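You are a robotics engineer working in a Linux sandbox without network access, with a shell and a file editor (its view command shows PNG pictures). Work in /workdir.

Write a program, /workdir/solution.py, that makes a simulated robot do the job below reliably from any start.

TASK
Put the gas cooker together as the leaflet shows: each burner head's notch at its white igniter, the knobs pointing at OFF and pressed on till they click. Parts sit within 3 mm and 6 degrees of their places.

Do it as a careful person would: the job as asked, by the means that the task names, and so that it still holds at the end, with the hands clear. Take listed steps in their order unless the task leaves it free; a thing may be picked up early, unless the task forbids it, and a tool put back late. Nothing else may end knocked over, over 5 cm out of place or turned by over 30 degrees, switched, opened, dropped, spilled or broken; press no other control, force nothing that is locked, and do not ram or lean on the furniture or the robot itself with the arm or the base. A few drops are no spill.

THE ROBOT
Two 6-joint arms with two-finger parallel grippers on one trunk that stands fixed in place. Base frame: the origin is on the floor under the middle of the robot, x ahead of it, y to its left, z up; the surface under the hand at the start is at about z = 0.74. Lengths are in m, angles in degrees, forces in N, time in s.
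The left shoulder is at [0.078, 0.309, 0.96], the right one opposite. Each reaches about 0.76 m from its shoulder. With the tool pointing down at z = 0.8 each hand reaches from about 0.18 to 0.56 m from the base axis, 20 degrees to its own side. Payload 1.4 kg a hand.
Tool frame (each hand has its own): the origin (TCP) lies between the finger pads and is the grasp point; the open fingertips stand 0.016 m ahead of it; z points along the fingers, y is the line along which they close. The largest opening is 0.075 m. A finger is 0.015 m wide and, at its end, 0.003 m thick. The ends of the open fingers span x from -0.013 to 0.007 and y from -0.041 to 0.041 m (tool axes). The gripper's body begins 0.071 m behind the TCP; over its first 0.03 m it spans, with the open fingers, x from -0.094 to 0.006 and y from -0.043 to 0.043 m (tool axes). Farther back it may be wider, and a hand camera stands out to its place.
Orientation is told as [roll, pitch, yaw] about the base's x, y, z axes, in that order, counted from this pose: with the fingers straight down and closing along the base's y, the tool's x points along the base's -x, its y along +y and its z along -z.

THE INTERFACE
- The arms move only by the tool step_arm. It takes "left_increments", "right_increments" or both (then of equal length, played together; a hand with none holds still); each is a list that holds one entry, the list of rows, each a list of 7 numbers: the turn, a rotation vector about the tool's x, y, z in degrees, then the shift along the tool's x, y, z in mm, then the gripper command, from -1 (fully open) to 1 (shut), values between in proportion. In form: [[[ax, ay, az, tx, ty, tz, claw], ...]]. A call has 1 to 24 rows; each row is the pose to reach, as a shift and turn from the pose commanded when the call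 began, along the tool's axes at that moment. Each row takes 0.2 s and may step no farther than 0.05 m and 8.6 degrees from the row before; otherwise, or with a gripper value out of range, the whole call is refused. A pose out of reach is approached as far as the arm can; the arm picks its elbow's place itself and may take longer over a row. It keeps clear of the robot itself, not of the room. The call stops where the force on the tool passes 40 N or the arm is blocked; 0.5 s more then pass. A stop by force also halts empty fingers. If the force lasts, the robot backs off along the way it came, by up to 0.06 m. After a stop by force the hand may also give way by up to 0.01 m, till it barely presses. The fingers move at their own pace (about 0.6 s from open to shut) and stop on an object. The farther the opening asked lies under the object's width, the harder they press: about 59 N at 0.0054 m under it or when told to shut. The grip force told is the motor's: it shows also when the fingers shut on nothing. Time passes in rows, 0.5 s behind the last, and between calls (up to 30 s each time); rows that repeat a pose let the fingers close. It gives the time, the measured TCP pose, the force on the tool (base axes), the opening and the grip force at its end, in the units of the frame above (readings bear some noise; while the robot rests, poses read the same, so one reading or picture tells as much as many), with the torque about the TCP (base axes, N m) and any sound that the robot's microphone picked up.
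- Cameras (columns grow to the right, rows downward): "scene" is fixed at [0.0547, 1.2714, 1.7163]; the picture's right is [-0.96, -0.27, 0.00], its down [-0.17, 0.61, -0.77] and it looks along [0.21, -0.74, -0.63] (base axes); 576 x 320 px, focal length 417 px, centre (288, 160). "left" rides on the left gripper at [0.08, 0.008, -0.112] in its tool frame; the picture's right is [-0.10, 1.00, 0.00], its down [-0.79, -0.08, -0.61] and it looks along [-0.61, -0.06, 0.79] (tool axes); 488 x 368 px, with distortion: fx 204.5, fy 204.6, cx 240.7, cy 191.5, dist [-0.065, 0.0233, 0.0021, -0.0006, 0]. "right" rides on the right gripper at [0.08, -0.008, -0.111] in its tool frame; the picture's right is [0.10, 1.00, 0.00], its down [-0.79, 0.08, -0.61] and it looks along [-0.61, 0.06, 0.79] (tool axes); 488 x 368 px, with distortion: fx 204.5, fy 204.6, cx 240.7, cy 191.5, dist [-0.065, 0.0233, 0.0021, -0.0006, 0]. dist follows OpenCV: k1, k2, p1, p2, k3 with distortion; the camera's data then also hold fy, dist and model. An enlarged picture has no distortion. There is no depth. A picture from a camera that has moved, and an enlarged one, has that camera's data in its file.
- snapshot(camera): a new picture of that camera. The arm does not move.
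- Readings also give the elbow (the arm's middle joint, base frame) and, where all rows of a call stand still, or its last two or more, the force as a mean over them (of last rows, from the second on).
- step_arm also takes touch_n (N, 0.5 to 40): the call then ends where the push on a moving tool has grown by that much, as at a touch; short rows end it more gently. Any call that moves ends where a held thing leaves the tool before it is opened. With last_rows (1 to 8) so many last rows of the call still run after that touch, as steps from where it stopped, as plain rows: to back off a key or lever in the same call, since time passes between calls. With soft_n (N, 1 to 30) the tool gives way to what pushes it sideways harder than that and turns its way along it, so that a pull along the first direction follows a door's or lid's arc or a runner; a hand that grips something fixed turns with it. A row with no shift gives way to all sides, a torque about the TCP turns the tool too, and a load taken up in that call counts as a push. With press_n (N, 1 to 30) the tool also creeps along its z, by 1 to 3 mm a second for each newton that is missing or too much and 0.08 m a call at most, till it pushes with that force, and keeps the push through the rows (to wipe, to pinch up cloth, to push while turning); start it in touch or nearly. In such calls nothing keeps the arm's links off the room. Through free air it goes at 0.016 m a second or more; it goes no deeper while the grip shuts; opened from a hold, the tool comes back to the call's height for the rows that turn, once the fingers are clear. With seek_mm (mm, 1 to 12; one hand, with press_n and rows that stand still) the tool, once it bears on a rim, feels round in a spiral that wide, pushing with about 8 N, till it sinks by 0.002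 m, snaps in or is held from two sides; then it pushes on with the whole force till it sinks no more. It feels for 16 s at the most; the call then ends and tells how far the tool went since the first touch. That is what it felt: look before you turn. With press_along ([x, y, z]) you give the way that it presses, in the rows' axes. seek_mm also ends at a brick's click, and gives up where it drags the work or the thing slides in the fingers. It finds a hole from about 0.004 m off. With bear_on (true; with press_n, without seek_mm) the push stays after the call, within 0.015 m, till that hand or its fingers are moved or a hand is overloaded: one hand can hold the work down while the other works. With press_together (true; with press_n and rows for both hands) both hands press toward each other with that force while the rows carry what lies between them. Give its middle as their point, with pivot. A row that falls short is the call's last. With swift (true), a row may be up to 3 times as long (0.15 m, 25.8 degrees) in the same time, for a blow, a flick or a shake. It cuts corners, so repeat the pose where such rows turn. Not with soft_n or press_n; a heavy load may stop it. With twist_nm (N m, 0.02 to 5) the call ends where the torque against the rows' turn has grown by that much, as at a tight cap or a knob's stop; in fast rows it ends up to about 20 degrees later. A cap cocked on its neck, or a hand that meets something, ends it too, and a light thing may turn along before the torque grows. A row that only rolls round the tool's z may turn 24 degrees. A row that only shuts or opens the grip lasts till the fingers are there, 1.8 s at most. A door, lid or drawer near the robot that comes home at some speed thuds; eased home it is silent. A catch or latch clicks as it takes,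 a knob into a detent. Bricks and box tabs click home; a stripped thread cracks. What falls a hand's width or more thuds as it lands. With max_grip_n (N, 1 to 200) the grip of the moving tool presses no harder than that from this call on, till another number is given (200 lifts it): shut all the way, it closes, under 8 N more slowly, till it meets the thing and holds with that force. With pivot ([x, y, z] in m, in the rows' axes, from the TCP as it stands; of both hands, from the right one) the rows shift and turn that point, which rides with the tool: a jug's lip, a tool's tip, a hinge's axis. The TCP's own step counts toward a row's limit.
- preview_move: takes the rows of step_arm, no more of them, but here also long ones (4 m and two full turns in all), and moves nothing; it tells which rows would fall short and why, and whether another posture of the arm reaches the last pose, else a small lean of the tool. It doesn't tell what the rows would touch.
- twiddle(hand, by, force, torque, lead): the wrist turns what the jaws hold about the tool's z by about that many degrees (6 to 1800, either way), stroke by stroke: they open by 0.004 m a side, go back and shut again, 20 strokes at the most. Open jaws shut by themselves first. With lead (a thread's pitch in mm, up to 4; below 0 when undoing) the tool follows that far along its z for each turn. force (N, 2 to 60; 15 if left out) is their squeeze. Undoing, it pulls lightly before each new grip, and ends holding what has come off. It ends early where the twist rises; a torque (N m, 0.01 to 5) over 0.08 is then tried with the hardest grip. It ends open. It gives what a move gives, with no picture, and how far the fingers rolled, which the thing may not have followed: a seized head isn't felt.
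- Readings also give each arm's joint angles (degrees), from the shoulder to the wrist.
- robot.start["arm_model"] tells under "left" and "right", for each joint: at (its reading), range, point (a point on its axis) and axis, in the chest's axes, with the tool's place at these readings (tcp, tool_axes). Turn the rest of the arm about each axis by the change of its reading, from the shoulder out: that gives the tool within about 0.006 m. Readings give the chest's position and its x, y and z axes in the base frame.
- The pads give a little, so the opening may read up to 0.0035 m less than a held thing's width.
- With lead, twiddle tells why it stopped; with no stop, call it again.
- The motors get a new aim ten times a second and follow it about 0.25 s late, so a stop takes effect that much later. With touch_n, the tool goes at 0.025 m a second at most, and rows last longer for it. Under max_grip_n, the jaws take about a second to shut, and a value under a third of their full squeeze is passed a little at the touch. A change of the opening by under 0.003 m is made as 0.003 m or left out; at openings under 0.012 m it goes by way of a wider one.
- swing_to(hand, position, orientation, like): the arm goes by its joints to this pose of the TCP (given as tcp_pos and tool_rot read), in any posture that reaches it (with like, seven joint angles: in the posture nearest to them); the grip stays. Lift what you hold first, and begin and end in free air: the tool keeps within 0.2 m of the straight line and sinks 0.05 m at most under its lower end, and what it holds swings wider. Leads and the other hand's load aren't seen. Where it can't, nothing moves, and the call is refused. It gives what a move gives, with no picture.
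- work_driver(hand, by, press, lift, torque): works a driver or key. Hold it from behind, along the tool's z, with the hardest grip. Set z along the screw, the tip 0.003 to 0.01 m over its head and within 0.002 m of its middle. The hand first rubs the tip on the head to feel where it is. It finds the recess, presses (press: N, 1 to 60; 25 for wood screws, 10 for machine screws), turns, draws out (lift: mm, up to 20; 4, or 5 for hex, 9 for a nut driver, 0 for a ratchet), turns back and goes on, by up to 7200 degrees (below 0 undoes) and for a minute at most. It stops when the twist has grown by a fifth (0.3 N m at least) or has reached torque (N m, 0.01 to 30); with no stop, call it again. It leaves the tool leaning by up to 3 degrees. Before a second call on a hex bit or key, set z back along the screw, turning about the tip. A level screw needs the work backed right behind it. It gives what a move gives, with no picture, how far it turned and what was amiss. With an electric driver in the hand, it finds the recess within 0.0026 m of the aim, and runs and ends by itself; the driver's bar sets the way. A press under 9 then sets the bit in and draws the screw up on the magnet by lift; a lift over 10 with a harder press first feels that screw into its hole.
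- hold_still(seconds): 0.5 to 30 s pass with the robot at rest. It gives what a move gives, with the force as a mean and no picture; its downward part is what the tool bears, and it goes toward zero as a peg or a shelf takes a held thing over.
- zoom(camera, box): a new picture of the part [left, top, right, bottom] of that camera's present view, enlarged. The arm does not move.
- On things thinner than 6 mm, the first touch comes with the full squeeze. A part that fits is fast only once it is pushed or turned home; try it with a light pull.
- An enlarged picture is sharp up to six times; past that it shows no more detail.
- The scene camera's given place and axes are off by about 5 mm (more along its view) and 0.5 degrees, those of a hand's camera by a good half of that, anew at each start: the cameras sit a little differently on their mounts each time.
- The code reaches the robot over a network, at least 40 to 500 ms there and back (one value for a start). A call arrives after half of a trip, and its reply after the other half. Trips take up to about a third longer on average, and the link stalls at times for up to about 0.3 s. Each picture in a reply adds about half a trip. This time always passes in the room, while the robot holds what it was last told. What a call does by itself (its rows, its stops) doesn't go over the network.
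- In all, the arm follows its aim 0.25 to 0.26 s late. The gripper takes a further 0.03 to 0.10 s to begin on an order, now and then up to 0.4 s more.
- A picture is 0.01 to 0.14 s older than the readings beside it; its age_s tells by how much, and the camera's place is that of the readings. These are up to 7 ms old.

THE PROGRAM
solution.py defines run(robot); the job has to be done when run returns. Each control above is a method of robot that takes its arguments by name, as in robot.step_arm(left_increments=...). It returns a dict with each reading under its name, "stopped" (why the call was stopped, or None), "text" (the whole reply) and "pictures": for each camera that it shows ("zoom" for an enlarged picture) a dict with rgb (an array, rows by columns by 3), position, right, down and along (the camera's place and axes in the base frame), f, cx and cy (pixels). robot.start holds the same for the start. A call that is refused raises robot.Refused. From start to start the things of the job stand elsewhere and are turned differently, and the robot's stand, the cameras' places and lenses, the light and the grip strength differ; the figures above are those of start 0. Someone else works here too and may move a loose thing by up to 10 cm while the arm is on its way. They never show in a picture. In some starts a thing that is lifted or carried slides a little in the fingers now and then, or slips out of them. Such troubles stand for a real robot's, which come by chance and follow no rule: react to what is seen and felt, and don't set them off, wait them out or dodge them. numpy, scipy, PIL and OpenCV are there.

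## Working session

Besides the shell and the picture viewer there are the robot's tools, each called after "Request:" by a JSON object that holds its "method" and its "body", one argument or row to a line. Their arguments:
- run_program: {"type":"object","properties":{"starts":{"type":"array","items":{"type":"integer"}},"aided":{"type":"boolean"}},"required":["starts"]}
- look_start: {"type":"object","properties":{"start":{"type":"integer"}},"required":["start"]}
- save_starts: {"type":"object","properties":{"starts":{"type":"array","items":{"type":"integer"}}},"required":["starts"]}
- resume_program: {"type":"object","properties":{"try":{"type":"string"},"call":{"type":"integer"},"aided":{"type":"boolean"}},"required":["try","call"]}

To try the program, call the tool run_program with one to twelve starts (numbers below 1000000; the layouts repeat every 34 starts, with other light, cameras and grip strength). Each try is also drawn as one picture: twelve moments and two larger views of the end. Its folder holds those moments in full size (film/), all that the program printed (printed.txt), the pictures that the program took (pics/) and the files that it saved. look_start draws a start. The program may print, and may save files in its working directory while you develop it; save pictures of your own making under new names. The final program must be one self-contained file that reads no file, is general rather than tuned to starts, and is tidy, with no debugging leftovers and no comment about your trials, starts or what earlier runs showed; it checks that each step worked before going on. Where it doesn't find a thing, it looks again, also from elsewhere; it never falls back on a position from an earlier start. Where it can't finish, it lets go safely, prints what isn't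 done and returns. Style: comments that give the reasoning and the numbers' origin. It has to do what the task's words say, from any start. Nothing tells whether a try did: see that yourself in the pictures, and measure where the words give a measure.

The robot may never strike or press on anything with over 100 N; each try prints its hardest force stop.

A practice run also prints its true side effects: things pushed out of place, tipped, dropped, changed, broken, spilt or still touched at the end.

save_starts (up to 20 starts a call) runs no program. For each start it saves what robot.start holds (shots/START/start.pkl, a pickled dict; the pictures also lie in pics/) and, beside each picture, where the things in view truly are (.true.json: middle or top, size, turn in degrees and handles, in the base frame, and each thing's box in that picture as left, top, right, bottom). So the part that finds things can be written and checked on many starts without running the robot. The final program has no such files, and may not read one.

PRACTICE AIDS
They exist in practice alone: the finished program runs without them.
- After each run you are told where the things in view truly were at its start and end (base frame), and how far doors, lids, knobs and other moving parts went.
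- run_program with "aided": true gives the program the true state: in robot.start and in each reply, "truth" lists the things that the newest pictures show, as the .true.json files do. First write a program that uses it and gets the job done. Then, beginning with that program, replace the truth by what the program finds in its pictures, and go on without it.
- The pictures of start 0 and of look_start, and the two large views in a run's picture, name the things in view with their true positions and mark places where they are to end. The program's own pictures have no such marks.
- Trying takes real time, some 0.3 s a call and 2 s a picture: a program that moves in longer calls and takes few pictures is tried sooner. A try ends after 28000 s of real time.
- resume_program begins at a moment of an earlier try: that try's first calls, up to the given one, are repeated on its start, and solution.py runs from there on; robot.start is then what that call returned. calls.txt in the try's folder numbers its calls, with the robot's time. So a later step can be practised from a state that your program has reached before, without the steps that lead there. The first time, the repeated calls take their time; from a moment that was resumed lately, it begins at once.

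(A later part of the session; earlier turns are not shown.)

```bash
cd /workdir; ls; ls src tmp runs; cat build.sh; cat solution.py; wc -l src/*.py
```

```text
__pycache__
build.sh
dev.py
geo.py
kin.py
main.py
mont.py
pics
runs
shots
solution.py
src
start0
tmp
vis.py
runs:
003_start2
004_start2
005_start2
006_start2
007_start10
007_start2
007_start5
008_start2
009_start2
010_start2

src:
a_base.py
b_shapes.py
c_vision.py
d_arm.py
e_kinds.py
f_world.py
g_plan.py

tmp:
ba.py
bl.py
bp.py
ck1.py
ckT2.pkl
ckp.pkl
err.pkl
err.py
fg.py
fg2.py
fg3.py
k.py
lay.py
m.png
m2.png
p0.txt
p1.txt
pa.py
plan.py
reach.py
reg.py
show.py
st.py
st2.py
#!/bin/bash
cat /workdir/src/[a-z]_*.py > /workdir/main.py
import sys,pickle
sys.path.insert(0,'/workdir')
from main import *
np.set_printoptions(precision=3,suppress=True,linewidth=200)
def run(robot):
    out=open('out.txt','w');sys.stdout=out
    L=Arm(robot,'left',np.zeros(9));R=Arm(robot,'right',np.zeros(9))
    ck=robot.start['truth'][0];C=flat(*ck['centre'][:2],HOB,ck['yaw']*DEG)@flat(-.015,0,0)
    R.swing(R.joints(pose(hand_down(-.4,.1),[.28,-.4,.97])))
    # platform probe
    for y in(-.3,-.15,-.45):
      for z in(.76,.8):
        res=[]
        for x in np.arange(.3,.13,-.02):
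            for hd in (0,90):
                T=pose(hand_down(math.atan2(y+.3,x-.06)*.5+hd*DEG),[x,y,z]);q=R.joints(T)
                if q is None: res.append('%.2f/%d ik'%(x,hd));continue
                w=between(forward(R.aim),forward(q))
                t=robot.preview_move(right_increments=[[[*(w[3:]/DEG).tolist(),*(w[:3]/MM).tolist(),-1]]])['text']
                if 'every' not in t: res.append('%.2f/%d %s'%(x,hd,t[:160]))
        print(y,z,res[:3])
    sh=[(cooker_shape(),np.eye(4))]
    B=carried(C,[-.102,.039,.01]);az=math.atan2(B[1]-.3,B[0]-.06)
    L.swing(L.joints(pose(hand_down(az,.4),B+[-.01,0,.07])))
    def blk(): return [(hand_shape(L.width),inverse(L.mount),.004)]
    v=L.picture();s=search([v],sh,inverse(L.eye)@C,[.02]*3+[.08]*3,blk(),.03,np.array([-4,0,4])*DEG,3);print(s.quality)
    W=L.eye@s.place;log=[];q0=L.aim.copy()
    def look():
        global W
        v=L.picture();z=L.picture(B+grid(.04,.02),.005)
        P=inverse(L.eye)@Wd[0]
        s=fit([v,z],sh,P,P,[.005]*3+[.02]*3,blk(),(12,10,8,6,4,3,2,2));Wd[0]=L.eye@s.place
        return s
    Wd=[W];look()
    for j,st,n in[(0,.1,7),(1,.25,7),(2,.2,7),(4,.2,6)]:
        for k in list(range(1,n+1))+list(range(n-1,-n-1,-1))+list(range(-n+1,1)):
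            q=q0.copy();q[j]+=k*st*DEG;L.send([q]);qr=L.q.copy();s=look()
            log.append((j,q,qr,L.q.copy(),s.place,s.quality,L.mount))
    pickle.dump(log,open('log.pkl','wb'))
    out.close();sys.stdout=sys.__stdout__
  114 src/a_base.py
  237 src/b_shapes.py
  194 src/c_vision.py
  195 src/d_arm.py
   99 src/e_kinds.py
  110 src/f_world.py
  143 src/g_plan.py
 1092 total
```

```bash
cd /workdir; cat src/a_base.py src/b_shapes.py
```

```text
"""Put the gas cooker together.

Every thing is known by its outline.  The hand cameras fit these outlines to their pictures, which
gives a thing's pose relative to the camera to a few tenths of a millimetre.  The arms' own readings
are off by up to a centimetre, so they only carry the hand from one look to the next: each grasp and
each placing is steered by what the camera sees of the part and of its seat.

Poses are 4 x 4 matrices, lengths are metres and angles radians; shapes are written in millimetres.
"""
import math

import cv2
import numpy as np
from scipy.spatial import ConvexHull

cv2.setNumThreads(1)

MM = 0.001
DEG = math.pi / 180
TABLE = 0.74                # height of the table, from the task
HOB = TABLE + 0.06          # height of the cooker's top sheet
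UP = np.array([0.0, 0.0, 1.0])


class Trouble(Exception):
    """A step did not work; the caller looks again and tries anew."""


# ---------------------------------------------------------------- poses

def pose(rotation=None, position=(0, 0, 0)):
    T = np.eye(4)
    if rotation is not None:
        T[:3, :3] = rotation
    T[:3, 3] = position
    return T


def turn(vector):
    return cv2.Rodrigues(np.asarray(vector, float))[0]


def turn_x(a):
    c, s = math.cos(a), math.sin(a)
    return np.array([[1, 0, 0], [0, c, -s], [0, s, c]])


def turn_y(a):
    c, s = math.cos(a), math.sin(a)
    return np.array([[c, 0, s], [0, 1, 0], [-s, 0, c]])


def turn_z(a):
    c, s = math.cos(a), math.sin(a)
    return np.array([[c, -s, 0], [s, c, 0], [0, 0, 1]])


def inverse(T):
    return pose(T[:3, :3].T, -T[:3, :3].T @ T[:3, 3])


def carried(T, points):
    return np.asarray(points, float) @ T[:3, :3].T + T[:3, 3]


def from_vector(x):
    """The pose with shift x[:3] and rotation vector x[3:]."""
    return pose(turn(x[3:]), x[:3])


def to_vector(T):
    R = T[:3, :3]
    axis = np.array([R[2, 1] - R[1, 2], R[0, 2] - R[2, 0], R[1, 0] - R[0, 1]]) / 2
    sine = np.linalg.norm(axis)
    return np.r_[T[:3, 3], axis * math.atan2(sine, (np.trace(R) - 1) / 2) / max(sine, 1e-12)]


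def between(A, B):
    """B as seen from A, as a vector."""
    return to_vector(inverse(A) @ B)


def flat(x, y, z, yaw=0.0):
    return pose(turn_z(yaw), (x, y, z))


def yaw_of(T):
    return math.atan2(T[1, 0] - T[0, 1], T[0, 0] + T[1, 1])


def tilt_of(T):
    return math.acos(min(1.0, T[2, 2]))


def shifted(T, shift):
    return pose(T[:3, :3], T[:3, 3] + shift)


def raised(T, height):
    return shifted(T, height * UP)


def hand_down(heading, lean=0.0):
    """Fingers down, the camera behind them as seen along `heading`, their tips leaning ahead."""
    return turn_z(heading) @ turn_y(math.pi - lean)


def grid(reach, step):
    """Level shifts that fill a disc."""
    n = int(reach / step + 0.5)
    x, y = np.mgrid[-n:n + 1, -n:n + 1].reshape(2, -1) * step
    return np.c_[x, y, 0 * x][np.hypot(x, y) < reach + step / 2]


# ---------------------------------------------------------------- shapes

class Shape:
    """Edges that show in a picture, and solids that hide edges and stand in the hand's way."""

    def __init__(self):
        self.arcs, self.lines, self.sides, self.tubes, self.hulls = [], [], [], [], []

    def arc(self, radius, z, centre=(0, 0), gap=0.0, weight=1.0):
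        """A level circle, left open for `gap` to each side of its -y."""
        self.arcs.append((np.array([*centre, z]) * MM, radius * MM, gap, weight))

    def path(self, *points, weight=1.0, key=False):
        """Straight edges; those marked `key` tell how the thing is turned."""
        points = np.array(points, float) * MM
        self.lines += [(a, b, weight, key) for a, b in zip(points, points[1:])]

    def tube(self, radius, low, high, centre=(0, 0), bore=0.0, weight=1.0):
        """An upright cylinder; with a weight, its two side outlines count as edges."""
        self.tubes.append(np.array([*centre, bore, radius, low, high]) * MM)
        if weight:
            self.sides.append((np.array(centre) * MM, radius * MM, low * MM, high * MM, weight))

    def solid(self, corners):
        planes = ConvexHull(np.array(corners, float) * MM).equations
        self.hulls.append(np.unique(planes.round(7), axis=0))

    def box(self, low, high, yaw=0.0):
        self.solid([turn_z(yaw) @ (x, y, z) for x in (low[0], high[0])
                    for y in (low[1], high[1]) for z in (low[2], high[2])])

    def sample(self, eye, step):
        """Rows of point (3), direction (3), weight and key, `step` apart along all edges."""
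        def spread(length):
            n = max(1, round(length / step))
            return (np.arange(n) + 0.5) / n

        rows = [np.zeros((0, 8))]
        for centre, radius, gap, weight in self.arcs:
            span = 2 * (math.pi - gap)
            a = gap - math.pi / 2 + span * spread(radius * span)
            c, s, o = np.cos(a), np.sin(a), 0 * a
            rows.append(np.column_stack([centre + radius * np.column_stack([c, s, o]), -s, c, o, o + weight, o]))
        lines = list(self.lines)
        for centre, radius, low, high, weight in self.sides:
            dx, dy = eye[:2] - centre
            if math.hypot(dx, dy) > 1.1 * radius:
                for side in (-1, 1):
                    a = math.atan2(dy, dx) + side * math.acos(radius / math.hypot(dx, dy))
                    foot = np.array([centre[0] + radius * math.cos(a), centre[1] + radius * math.sin(a), low])
                    lines.append((foot, foot + (high - low) * UP, weight, False))
        for a, b, weight, key in lines:
            length = np.linalg.norm(b - a)
            t = spread(length)[:, None]
            rows.append(np.hstack([a + t * (b - a), 0 * t + [*(b - a) / length, weight, key]]))
        return np.vstack(rows)

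    def hides(self, points, eye, grow):
        """Which points lie behind the solids, grown by `grow`, as seen from the eye."""
        ray = eye - points
        hidden = np.zeros(len(points), bool)
        rise = np.where(np.abs(ray[:, 2]) < 1e-9, 1e-9, ray[:, 2])
        run = (ray[:, :2] ** 2).sum(1) + 1e-12
        for x, y, bore, radius, low, high in self.tubes:
            a, b = (low - grow - points[:, 2]) / rise, (high + grow - points[:, 2]) / rise
            enter, leave = np.maximum(np.minimum(a, b), 0), np.minimum(np.maximum(a, b), 1)
            start = points[:, :2] - (x, y)
            nearest = np.clip(-(start * ray[:, :2]).sum(1) / run, enter, leave)
            r = np.linalg.norm(start + np.array([nearest, enter, leave])[..., None] * ray[:, :2], axis=2)
            hidden |= (leave > enter) & (r[0] < radius + grow) & (r[1:].max(0) > (bore - grow if bore else -1))
        for planes in self.hulls:
            rate = ray @ planes[:, :3].T
            rate[np.abs(rate) < 1e-12] = 1e-12
            t = (grow - points @ planes[:, :3].T - planes[:, 3]) / rate
            hidden |= np.where(rate < 0, t, 0).max(1, initial=0) < np.where(rate > 0, t, 1).min(1, initial=1)
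        return hidden

    def gaps(self, points):
        """A lower bound of each point's distance from the solids."""
        gap = np.full(len(points), 1.0)
        for x, y, bore, radius, low, high in self.tubes:
            r = np.hypot(points[:, 0] - x, points[:, 1] - y)
            across = np.maximum(r - radius, bore - r) if bore else r - radius
            gap = np.minimum(gap, np.maximum(across, np.maximum(points[:, 2] - high, low - points[:, 2])))
        for planes in self.hulls:
            gap = np.minimum(gap, (points @ planes[:, :3].T + planes[:, 3]).max(1))
        return gap


# All sizes below were measured in enlarged pictures of the things themselves.
# The cooker's frame: middle of the top sheet, +y from the knobs to the burners (toward OFF).
LARGE, SMALL = (-102.0, 39.5), (102.0, 39.5)            # the burners' axes
SPINDLES = (-46.0, -86.5), (46.0, -86.5)
HALF_X, HALF_Y = 196.2, 124.7


def cooker_shape():
    s = Shape()
    x, y = HALF_X, HALF_Y
    s.path((-x, -y, 0), (x, -y, 0), (x, y, 0), (-x, y, 0), (-x, -y, 0), weight=0.4)
    s.box((-x, -y, -60), (x, y, 0))
    s.box((x, -y, -45), (x + 30, y, -15))               # the gas pipe is somewhere on this side
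    for centre, cup, igniter in ((LARGE, 20, 28), (SMALL, 16, 22)):
        mouth = cup - 3.6
        for radius, z, weight in ((34, 0, 0.5), (34, 4, 1), (32, 6, 1), (cup, 6, 0.5), (cup, 20, 1),
                                  (mouth, 20, 1), (mouth - 1.5, 18.5, 1)):
            s.arc(radius, z, centre, weight=weight)
        s.tube(34, 0, 4, centre)
        s.tube(32, 0, 6, centre, weight=0)
        s.tube(cup, 6, 20, centre, bore=mouth)
        s.tube(mouth, 0, 18.5, centre, bore=mouth - 1.5, weight=0)
        s.tube(2.25, 6, 28, (centre[0], centre[1] - igniter))
        s.tube(1.0, 28, 33, (centre[0], centre[1] - igniter), weight=0)
    for x, y in SPINDLES:
        for radius, z in ((11, 0), (11, 3), (1.8, 14.5)):
            s.arc(radius, z, (x, y))
        s.tube(11, 0, 3, (x, y), weight=0)
        s.tube(2.8, 3, 12.5, (x, y))
        s.path((x, y + 22, 0), (x + 4.45, y + 33, 0), (x - 4.45, y + 33, 0), (x, y + 22, 0))
    return s


def tray_shape():
    s = Shape()
    for radius, z, weight in ((68, 14, 1), (63.4, 14, 1), (54.5, 3, 1), (34.6, 3, 1), (34.6, 0, 0.5)):
        s.arc(radius, z, weight=weight)
    s.tube(54.5, 0, 3, bore=34.6, weight=0)
    for bore, radius, low, high in ((57, 59.5, 3, 6), (60.2, 62.5, 7, 10), (63.4, 66.5, 11.5, 14)):
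        s.tube(radius, low, high, bore=bore, weight=0)  # the sloping wall, in steps
    return s


def head_shape(radius, mouth, notch, spigot):
    """The notch is at -y."""
    s = Shape()
    gap = math.asin(notch / radius)
    rim, back = -radius * math.cos(gap), 4.4 - radius
    s.arc(radius, 26, gap=gap)
    s.arc(radius, 13.25, gap=gap, weight=0.5)
    s.arc(mouth, 26)
    s.arc(mouth - 1.2, 24.8)
    s.arc(mouth - 1.2, 19.15, weight=0.5)
    s.path((-notch, rim, 26), (-notch, back, 26), (notch, back, 26), (notch, rim, 26), weight=2, key=True)
    s.tube(radius, 13.25, 26, bore=mouth)
    s.tube(mouth, 13.25, 24.8, bore=mouth - 1.2, weight=0)
    s.tube(mouth, 13.25, 19.15, weight=0)
    s.tube(spigot, 2, 13.25, weight=0.5)
    return s


def ring_shape():
    s = Shape()
    for radius, z, weight in ((28.5, 15, 1), (28.5, 6, 0.5), (12.9, 15, 1), (11.7, 13.8, 1), (11.7, 0, 0.3)):
        s.arc(radius, z, weight=weight)
    s.tube(28.5, 6, 15, bore=12.9)
    s.tube(17, 0, 13.8, bore=11.7, weight=0)
    return s


def cap_shape(radius):
    s = Shape()
    s.arc(radius, 11)
    s.arc(radius, 5)
    s.tube(radius, 5, 11)
    s.tube(radius * 0.5, 0, 13, weight=0)
    return s


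def support_shape():
    """The four arms lie along x and y."""
    s = Shape()
    for radius in (73, 69.6):
        s.arc(radius, 0)
        s.arc(radius, 12)
    s.tube(73, 0, 12, bore=69.6, weight=0)
    profile = (78, 0), (78, 59), (37.4, 59), (37.4, 50.5), (71.6, 50.5), (71.6, 12)
    for yaw in np.arange(4) * 90 * DEG:
        s.box((71.6, -1.55, 0), (78, 1.55, 59), yaw)
        s.box((37.4, -1.55, 50.5), (78, 1.55, 59), yaw)
        for y in (-1.55, 1.55):
            s.path(*[turn_z(yaw) @ (x, y, z) for x, z in profile], key=True)
    return s


def knob_shape():
    """The white line is at +y."""
    s = Shape()
    s.arc(17, 9)
    s.arc(18, 0)
    s.tube(17, 0, 9, weight=0)
    s.solid([(x * a, y * b, z) for x in (-1, 1) for y in (-1, 1)
             for a, b, z in ((5.5, 15.2, 9), (3.7, 17, 9), (5.5, 15.2, 19.2), (3.7, 17, 19.2), (3.7, 15.2, 21))])
    s.path(*[(x, y, 21.2) for x, y in ((-1.07, 3.94), (-1.07, 16.57), (1.07, 16.57), (1.07, 3.94), (-1.07, 3.94))],
           weight=2, key=True)
    return s


# A finger in the tool's frame: x, z and how thick it is there.  The first row is the corner of
# its tip on the camera's side, which is the lowest point of a hand that leans.
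FINGER = np.array([(6.5, 16, 3.1), (-6, 16, 3.1), (-26, -11.5, 7.8), (7, -11.5, 7.8),
                   (8.3, -54, 24.4), (-58, -54, 24.4), (-92, -71, 30), (8.3, -71, 30)])
TIP = np.array([FINGER[0, 0], 0, FINGER[0, 1]]) * MM


def finger_edges(width):
    """The outlines of the fingers that their own camera sees."""
    s = Shape()
    half = width / MM / 2
    for side in (-1, 1):
        for chain in (((6.6, 3.1, 15.8), (7, 7.8, -11.5), (8.3, 24.4, -54)),
                      ((6.5, 0.2, 16), (-6, 0, 15.3), (-38.4, 0.7, -28.5))):
            s.path(*[(x, side * (half + y), z) for x, y, z in chain])
    return s


def hand_shape(width):
    """What of the hand hides things from its own camera."""
    s = Shape()
    half = width / MM / 2
    for side in (-1, 1):
        for rows in (FINGER[:4], FINGER[2:6], FINGER[4:]):
            s.solid([(x, side * (half + y), z) for x, z, thick in rows for y in (0, thick)])
    s.box((-95, -70, -110), (8, 70, -68))
    return s


def hand_points(width):
    """Points all over the fingers, the gripper's body and the camera, to keep clear of things."""
    rim = [a + t * (b - a) for a, b in zip(FINGER[[1, 1, 0, 2, 3, 5, 4]], FINGER[[0, 2, 3, 5, 4, 6, 7]])
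           for t in np.linspace(0, 1, 5)]
    points = [(x, side * (width / MM / 2 + y), z) for x, z, thick in rim for y in (0, thick) for side in (-1, 1)]
    points += [(x, y, z) for x in (-95, -44, 8) for y in (-50, 0, 50) for z in (-75, -140, -210)]
    points += [(x, y, z) for x in (62, 80, 98) for y in (-24, 0, 24) for z in (-104, -142)]
    points += [(x, 0, -118) for x in (20, 35, 50)]
    return np.array(points) * MM
```

```bash
cd /workdir; cat src/c_vision.py src/d_arm.py
```

```text
# ---------------------------------------------------------------- fitting shapes to pictures

def read_image(image, where):
    where = where.astype(np.float32)
    return cv2.remap(image, where[..., 0], where[..., 1], cv2.INTER_LINEAR, borderMode=cv2.BORDER_REPLICATE)


class View:
    """One picture.  Poses given to it are in its camera's frame."""

    def __init__(self, picture):
        self.image = cv2.GaussianBlur(picture["rgb"].astype(np.float32), (0, 0), 0.8)
        self.size = np.array(self.image.shape[1::-1])
        self.focal = np.array([picture["f"], picture.get("fy", picture["f"])], np.float32)
        self.dist = picture.get("dist")
        # An enlarged picture counts from the corner of its first pixel, a plain one from the middle.
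        self.centre = np.array([picture["cx"], picture["cy"]], np.float32) - (0.5 if self.dist is None else 0)
        left, _, right = np.linalg.svd(np.c_[picture["right"], picture["down"], picture["along"]])
        self.told = pose(left @ right, picture["position"])
        grain = self.image - cv2.GaussianBlur(self.image, (0, 0), 1.5)
        self.noise = max(0.25, 1.5 * float(np.median(np.abs(grain[::2, ::2]))))
        self.ridges, self.maps = None, {}

    def project(self, points):
        depth = np.maximum(points[..., 2], 1e-3)
        x, y = points[..., 0] / depth, points[..., 1] / depth
        if self.dist is not None:
            k1, k2, p1, p2, _ = self.dist
            r2 = x * x + y * y
            k = 1 + r2 * (k1 + k2 * r2)
            x, y = x * k + 2 * p1 * x * y + p2 * (r2 + 2 * x * x), y * k + p1 * (r2 + 2 * y * y) + 2 * p2 * x * y
        return np.stack([x, y], -1) * self.focal + self.centre

    def inside(self, pixels, margin=3):
        return np.all((pixels > margin) & (pixels < self.size - 1 - margin), axis=-1)

    def across(self, rows, T):
        """For edge rows at pose T: camera points, pixels, picture normals, and foreshortening."""
        points = carried(T, rows[:, :3])
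        pixels = self.project(points)
        along = self.project(points + 1e-4 * rows[:, 3:6] @ T[:3, :3].T) - pixels
        length = np.linalg.norm(along, axis=1) + 1e-12
        normals = np.column_stack([-along[:, 1], along[:, 0]]) / length[:, None]
        return points, pixels, normals, length * 1e4 * points[:, 2] / self.focal[0]

    def outline(self, members, T, blockers=(), spacing=4):
        """The edge rows of a group of (shape, pose in the group) that should show, the group at T.

        Blockers are (shape, pose, margin); the margin covers the doubt about where they are."""
        groups = []
        for shape, place in members:
            eye = inverse(T @ place)[:3, 3]
            rows = shape.sample(eye, spacing * np.linalg.norm(eye) / self.focal[0])
            rows[:, :3], rows[:, 3:6] = carried(place, rows[:, :3]), rows[:, 3:6] @ place[:3, :3].T
            groups.append(rows)
        rows = np.vstack(groups)
        points, pixels, _, shown = self.across(rows, T)
        rows[:, 6] *= np.minimum(shown, 1)
        keep = (shown > 0.2) & self.inside(pixels) & (points[:, 2] > 0.02)
        rows, points = rows[keep], points[keep]
        for shape, place, margin in [(s, T @ p, -0.2 * MM) for s, p in members] + list(blockers):
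            back = inverse(place)
            keep = ~shape.hides(carried(back, points), back[:3, 3], margin)
            rows, points = rows[keep], points[keep]
        return rows

    def edges(self, pixels, normals, reach):
        """The offset and strength (0 to 1) of the likeliest edge along each normal.

        Only sharp steps that run along the expected edge count, which leaves out shadows and grain."""
        half = math.ceil(reach) + 4
        steps = np.arange(-half, half + 1.0)
        line = pixels[:, None] + steps[None, :, None] * normals[:, None]
        along = np.column_stack([normals[:, 1], -normals[:, 0]])[:, None]
        a, b, c = (read_image(self.image, line + o * along) for o in (-1.5, 0, 1.5))
        mean = (a + b + c) / 3
        slope = np.sqrt(((mean[:, 2:] - mean[:, :-2]) ** 2).mean(2)) / 2
        askew = np.sqrt(((a - c) ** 2).mean(2))[:, 4:-4] / 3
        peak, before, after = slope[:, 3:-3], slope[:, 2:-4], slope[:, 4:-2]
        ridge = peak - np.minimum.reduce([slope[:, :-6], slope[:, 1:-5], slope[:, 5:-1], slope[:, 6:]])
        good = (peak >= before) & (peak > after) & (ridge > 1.5 * self.noise) & (askew < 0.6 * peak)
        strength = good * ridge / (np.abs(ridge) + 5 * self.noise)
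        offset = steps[4:-4] + np.clip(0.5 * (before - after) / np.minimum(before - 2 * peak + after, -1e-6), -0.5, 0.5)
        best = np.arange(len(pixels)), np.argmax(strength * np.exp(-2 * (offset / reach) ** 2), 1)
        return offset[best], strength[best]

    def edge_maps(self, slack):
        """For 12 directions, how well an edge within `slack` pixels agrees, less the clutter there."""
        if self.ridges is None:
            gx, gy = (cv2.Sobel(self.image, cv2.CV_32F, *order) / 8 for order in ((1, 0), (0, 1)))
            a, b = (gx * gx - gy * gy).mean(2), (2 * gx * gy).mean(2)
            angle = 0.5 * np.arctan2(cv2.GaussianBlur(b, (0, 0), 1), cv2.GaussianBlur(a, (0, 0), 1))
            slope = np.hypot(a, b) ** 0.5
            pixels = np.stack(np.meshgrid(*map(np.arange, self.size)), -1).astype(np.float32)
            normals = np.stack([np.cos(angle), np.sin(angle)], -1)
            beside = [read_image(slope, pixels + o * normals) for o in (-1, 1, -2, 2, -3, 3)]
            ridge = slope - np.minimum.reduce(beside[2:])
            good = (slope >= beside[0]) & (slope >= beside[1]) & (ridge > 2 * self.noise)
            strength = good * ridge / (np.abs(ridge) + 8 * self.noise)
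            self.ridges = [strength * np.maximum(np.cos(2 * angle - k * math.pi / 6), 0) ** 4 for k in range(12)]
        if slack not in self.maps:
            disc = cv2.getStructuringElement(cv2.MORPH_ELLIPSE, (2 * round(0.7 * slack) + 1,) * 2)
            maps = np.array([cv2.GaussianBlur(cv2.dilate(r, disc), (0, 0), 0.45 * slack) for r in self.ridges])
            maps -= 0.7 * maps.mean(0)
            maps[:, [0, -1]] = maps[:, :, [0, -1]] = 0
            self.maps[slack] = maps
        return self.maps[slack]

    def scores(self, rows, T, shifts, slack):
        """How well the edge rows agree with the picture, at T moved by each shift of its own frame."""
        if len(rows) < 4:
            return np.zeros(len(shifts))
        points, _, normals, _ = self.across(rows, T)
        direction = np.round(np.arctan2(normals[:, 1], normals[:, 0]) * 12 / math.pi).astype(int) % 12
        maps, result = self.edge_maps(slack), []
        for part in np.array_split(shifts @ T[:3, :3].T, 1 + len(shifts) * len(rows) // 100000):
            pixels = self.project(points.astype(np.float32) + part[:, None].astype(np.float32))
            pixels = np.clip(np.rint(pixels), 0, self.size - 1).astype(int)
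            result.append(maps[direction, pixels[..., 1], pixels[..., 0]] @ rows[:, 6] / rows[:, 6].sum())
        return np.concatenate(result)

    def equations(self, rows, T, reach):
        """How the pose moves each edge point across its edge, how far it should, and with what weight."""
        points, pixels, normals, _ = self.across(rows, T)
        offset, strength = self.edges(pixels, normals, reach)
        rate = np.column_stack([((self.project(points + 1e-5 * axis) - pixels) * normals).sum(1) * 1e5
                                for axis in T[:3, :3].T])
        return np.hstack([rate, np.cross(rows[:, :3], rate)]), offset, strength, rows[:, 6]


class Sighting:
    """A fitted pose, the share of the outline that lies on edges, and the fit's covariance."""

    def __init__(self, place, quality=0.0, covariance=None):
        self.place, self.quality, self.covariance = place, quality, covariance


def fit(views, members, start, prior, doubt, blockers=(), reaches=(8, 6, 4, 3, 2, 2)):
    """Pull a group's outline onto the edges of pictures taken from one spot.

    `doubt` holds the standard deviations of `prior` along and about the group's own axes."""
    T, stiffness = start, np.diag(np.asarray(doubt, float) ** -2)
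    for i, reach in enumerate(reaches):
        if i % 3 == 0:
            outlines = [view.outline(members, T, blockers) for view in views]
        if sum(map(len, outlines)) < 12:
            return Sighting(T)
        found = [view.equations(rows, T, reach) for view, rows in zip(views, outlines) if len(rows)]
        rate, offset, strength, weight = (np.concatenate(column) for column in zip(*found))
        step, home = np.zeros(6), between(T, prior)
        for power in (1, 2, 2, 2):                      # points far from their edge count less and less
            miss = (offset - rate @ step) / max(0.5, reach / 4)
            w = weight * strength / (1 + miss ** 2) ** power / max(1, reach / 2) ** 2
            normal = rate.T @ (rate * w[:, None]) + stiffness
            step = np.linalg.solve(normal, rate.T @ (w * offset) + stiffness @ home)
        T = T @ from_vector(step)
    on_edge = np.minimum(2 * strength, 1) * np.exp(-0.5 * ((offset - rate @ step) / 0.8) ** 2)
    return Sighting(T, float(weight @ on_edge / weight.sum()), np.linalg.inv(normal))


def search(views, members, prior, doubt, blockers=(), reach=0.008, yaws=(0.0,), tries=2):
    """Scan the first view for the group within `reach` of the prior, then fit the best matches."""
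    view = views[0]
    pixel = np.linalg.norm(prior[:3, 3]) / view.focal[0]
    slack = int(np.clip(reach / pixel / 10, 3, 8))
    shifts = grid(reach, slack * pixel)
    starts = []
    for yaw in yaws:
        T = prior @ flat(0, 0, 0, yaw)
        scores = view.scores(view.outline(members, T, blockers, 8), T, shifts, slack)
        for _ in range(tries):
            best = np.argmax(scores)
            starts.append((scores[best], T @ pose(position=shifts[best])))
            scores[np.linalg.norm(shifts - shifts[best], axis=1) < 2.5 * slack * pixel] = -1
    starts.sort(key=lambda start: -start[0])
    reaches = (2 * slack, 1.6 * slack, 1.3 * slack, 8, 6, 4, 3, 2, 2)
    best = Sighting(prior)
    for _, T in starts[:tries]:
        seen = fit(views, members, T, T, doubt, blockers, sorted(reaches, reverse=True))
        best = max(best, seen, key=lambda s: s.quality)
        if best.quality > 0.7:
            break
    return best


def find_turn(view, shape, T, blockers, period):
    """The pose turned about its own axis to where the key edges agree best with the picture."""
    eye = inverse(T)[:3, 3]
    rows = shape.sample(eye, 4 * np.linalg.norm(eye) / view.focal[0])
    rows = rows[rows[:, 7] > 0]
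    poses = [T @ flat(0, 0, 0, yaw) for yaw in np.arange(0, period, 2 * DEG)]
    return max(poses, key=lambda P: view.scores(rows, P, np.zeros((1, 3)), 4)[0])


# ---------------------------------------------------------------- the arms

# The chain of robot.start["arm_model"]: azimuth, shoulder, elbow, wrist pitch, yaw and roll.
UPPER, FORE, BEND = 0.264, math.hypot(0.06, 0.245), math.atan2(0.06, 0.245)
WRIST, TOOL = 0.0741, np.array([0.044, 0, 0.1663])
LOW = np.array([-110, -84, 22, -86, -86, -116]) * DEG   # the joints' ranges, less about 2 degrees
HIGH = np.array([110, 114, 170, 86, 86, 116]) * DEG
FRICTION = np.array([0.17, 0.8, 0.55, 0.45, 0.55, 0.4]) * DEG   # how far each joint trails its command
PLAY = 0.17 * DEG                                       # the azimuth's gear play, to each side
OPEN = 0.075
FLIP = np.diag([-1.0, 1, -1])                           # the tool's axes at roll = pitch = yaw = 0


def forward(q):
    """The tool's pose, from the foot of the arm."""
    a, b, c = q[1], q[1] + q[2], q[1] + q[2] + q[3]
    out = 0.02 + UPPER * math.sin(a) + FORE * math.sin(b - BEND) + WRIST * math.sin(c)
    up = UPPER * math.cos(a) + FORE * math.cos(b - BEND) + WRIST * math.cos(c)
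    R = turn_z(q[0]) @ turn_y(c) @ turn_x(q[4]) @ turn_z(q[5])
    return pose(R, np.array([out * math.cos(q[0]), out * math.sin(q[0]), up]) + R @ TOOL)


def backward(T):
    """The joint angles for a tool pose, elbow up; None if the arm is too short."""
    x, y, z = T[:3, 3] - T[:3, :3] @ TOOL
    azimuth = math.atan2(y, x)
    R = turn_z(-azimuth) @ T[:3, :3]
    pitch = math.atan2(R[0, 2], R[2, 2]) % (2 * math.pi)
    out, up = math.hypot(x, y) - 0.02 - WRIST * math.sin(pitch), z - WRIST * math.cos(pitch)
    cosine = (out * out + up * up - UPPER ** 2 - FORE ** 2) / (2 * UPPER * FORE)
    if abs(cosine) > 1:
        return None
    bend = math.acos(cosine)
    shoulder = math.atan2(out, up) - math.atan2(FORE * math.sin(bend), UPPER + FORE * cosine)
    return np.array([azimuth, shoulder, bend + BEND, pitch - shoulder - bend - BEND,
                     -math.asin(max(-1.0, min(1.0, R[1, 2]))), math.atan2(R[1, 0], R[1, 1])])


class Arm:
    """One arm with its camera.  `q` are the joints as read; `tool` is where the hand really is."""

    def __init__(self, robot, name, error):
        self.robot, self.name = robot, name
        self.foot = np.array([0.06, 0.3 if name == "left" else -0.3, 0.96])
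        self.error = error                              # six joint offsets and a shift of the foot
        self.lead = np.array([-FRICTION, FRICTION])     # command less reading, moving down and up
        self.q, self.play, self.opening = None, 0.0, OPEN
        self.note(robot.start)
        self.aim = None                                 # the joints last commanded, where known
        self.lens = View(robot.start["pictures"][name])
        self.mount = inverse(self.tool) @ self.lens.told    # the camera in the tool's frame
        self.load = None                                # the part in the fingers

    def note(self, reply):
        j, side = np.array(reply[self.name + "_joint angles"]) * DEG, np.sign(-self.foot[1])
        q = np.array([side * j[0], j[1], j[3], j[4], side * (j[5] - 90 * DEG), side * j[6]])
        if self.q is not None:                          # the arm trails the motor by the play
            self.play = np.clip(self.play - (q[0] - self.q[0]), -PLAY, PLAY)
        self.q, self.width, self.reply = q, reply[self.name + "_width"], reply

    def tool_at(self, q, play=0.0):
        q = q + self.error[:6]
        q[0] += play
        return shifted(forward(q), self.foot + self.error[6:])

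    @property
    def tool(self):
        return self.tool_at(self.q, self.play)

    @property
    def eye(self):
        return self.tool @ self.mount

    def joints(self, T, margin=0.0):
        """The readings that put the tool at T; None if out of reach."""
        q = backward(shifted(T, -self.foot - self.error[6:]))
        if q is not None:
            q -= self.error[:6]
            if (q > LOW + margin).all() and (q < HIGH - margin).all():
                return q
        return None

    def line(self, start, end):
        """Joint angles along the straight way between two tool poses."""
        way = between(start, end)
        count = 1 + int(np.linalg.norm(way[:3]) / 0.015)
        path = [self.joints(start @ from_vector(way * k / count)) for k in range(1, count + 1)]
        if any(q is None for q in path):
            raise Trouble("out of reach")
        return path

    def joints_near(self, T):
        """Joints for T; where that is out of reach, for a pose that leans out more and lies nearer."""
        out = (T[:3, 3] - self.foot) * (1, 1, 0)
        out /= np.linalg.norm(out)
        for k in range(25):
            q = self.joints(pose(turn(np.cross(out, UP) * k * 2 * DEG) @ T[:3, :3], T[:3, 3] - k * 2 * MM * out))
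            if q is not None:
                return q
        raise Trouble("out of reach")

    def swing(self, q):
        """An absolute move; it also makes the commanded pose known again."""
        T = shifted(forward(q), self.foot)
        R = T[:3, :3] @ FLIP
        angles = math.atan2(R[2, 1], R[2, 2]), -math.asin(R[2, 0]), math.atan2(R[1, 0], R[0, 0])
        try:
            self.note(self.robot.swing_to(hand=self.name, position=T[:3, 3].tolist(),
                                          orientation=[a / DEG for a in angles]))
        except self.robot.Refused as refusal:
            raise Trouble(f"swing refused: {refusal}")
        self.aim = None if self.reply["stopped"] else q

    def send(self, aims, **options):
        """Command joint angles, one set a row; gives why the arm was stopped, if it was."""
        claw = 1 - 2 * self.opening / OPEN
        last, poses = forward(self.aim), []
        for q in aims:                                  # split what exceeds a row's 50 mm and 8.6 degrees
            way = between(last, forward(q))
            count = 1 + int(max(np.linalg.norm(way[:3]) / 0.048, np.linalg.norm(way[3:]) / (8.3 * DEG)))
            poses += [last @ from_vector(way * k / count) for k in range(1, count + 1)]
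            last = poses[-1]
        start = forward(self.aim)
        for first in range(0, len(poses), 24):
            ways = [between(start, T) for T in poses[first:first + 24]]
            rows = [[*(way[3:] / DEG).tolist(), *(way[:3] / MM).tolist(), claw] for way in ways]
            self.note(self.robot.step_arm(**{self.name + "_increments": [rows]}, **options))
            if self.reply["stopped"]:
                self.aim = None
                return self.reply["stopped"]
            start = start @ from_vector(ways[-1])
        self.aim = aims[-1]
        return None

    def follow(self, path, speed=0.15, free=True):
        """Move through joint angles, each joint commanded ahead by its friction and its play.

        In `free` air the arm has to arrive, and its lag there refines the friction figures."""
        if self.aim is None:
            self.swing(self.q)
        here = self.q + [self.play, 0, 0, 0, 0, 0]
        path = np.array([here, *path])
        ways = [between(forward(a), forward(b)) for a, b in zip(path, path[1:])]
        # Turning the hand by a radian counts like 0.25 m of travel.
        ends = np.cumsum([0] + [max(np.linalg.norm(w[:3]), 0.25 * np.linalg.norm(w[3:]), 1e-6) for w in ways])
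        count = math.ceil(ends[-1] / (0.2 * speed))
        if count > 2:                                   # start and stop at half speed
            marks = np.r_[0, np.arange(0.5, count), count] / count
        else:
            marks = np.arange(count + 1) / count
        steps = np.column_stack([np.interp(marks * ends[-1], ends, column) for column in path.T])
        moves = np.diff(steps, axis=0)
        moving = np.abs(moves).sum(0) > 0.05 * DEG      # less is below what a joint can do
        aims = steps[1:] + np.where(moves > 0, self.lead[1], self.lead[0]) * moving
        aims[:, 0] += np.sign(moves[:, 0]) * PLAY if moving[0] else -self.play
        stopped = self.send(aims)
        if stopped:
            raise Trouble(f"stopped: {stopped}")
        if free:
            lag = self.aim - self.q
            if np.abs(lag).max() > 3 * DEG:
                self.aim = None
                raise Trouble("the arm fell short")
            last = moves[-2:].sum(0)
            for j in np.flatnonzero((np.abs(last) > 0.4 * DEG) & (last * moves[-1] > 0)):
                way = int(last[j] > 0)
                usual = FRICTION[j] * (2 * way - 1)
                self.lead[way, j] += 0.3 * (np.clip(lag[j], usual - 0.5 * DEG, usual + 0.5 * DEG) - self.lead[way, j])

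    def move(self, T, speed=0.08, free=True):
        self.follow(self.line(self.tool, T), speed, free)

    def set_fingers(self, opening, **options):
        """Open or shut on the spot."""
        if self.aim is None:
            self.swing(self.q)
        self.opening = min(opening, OPEN)
        self.send([self.aim] * 2, **options)

    def picture(self, points=None, margin=0.0):
        """A picture from the hand: all of it, or enlarged round world points."""
        box = None
        if points is not None:
            points = carried(inverse(self.eye), points)
            pixels, size = self.lens.project(points), self.lens.size
            pad = margin / np.linalg.norm(points, axis=1).min() * self.lens.focal[0]
            low, high = np.maximum(pixels.min(0) - pad, 0), np.minimum(pixels.max(0) + pad, size)
            half = size / 2 * max(1 / 6, *((high - low) / size))    # sharp up to six times
            middle = np.clip((low + high) / 2, half, size - half)
            if half[0] < 0.4 * size[0]:
                box = [*(middle - half).tolist(), *(middle + half).tolist()]
        reply = self.robot.zoom(camera=self.name, box=box) if box else self.robot.snapshot(camera=self.name)
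        return View(reply["pictures"]["zoom" if box else self.name])
```

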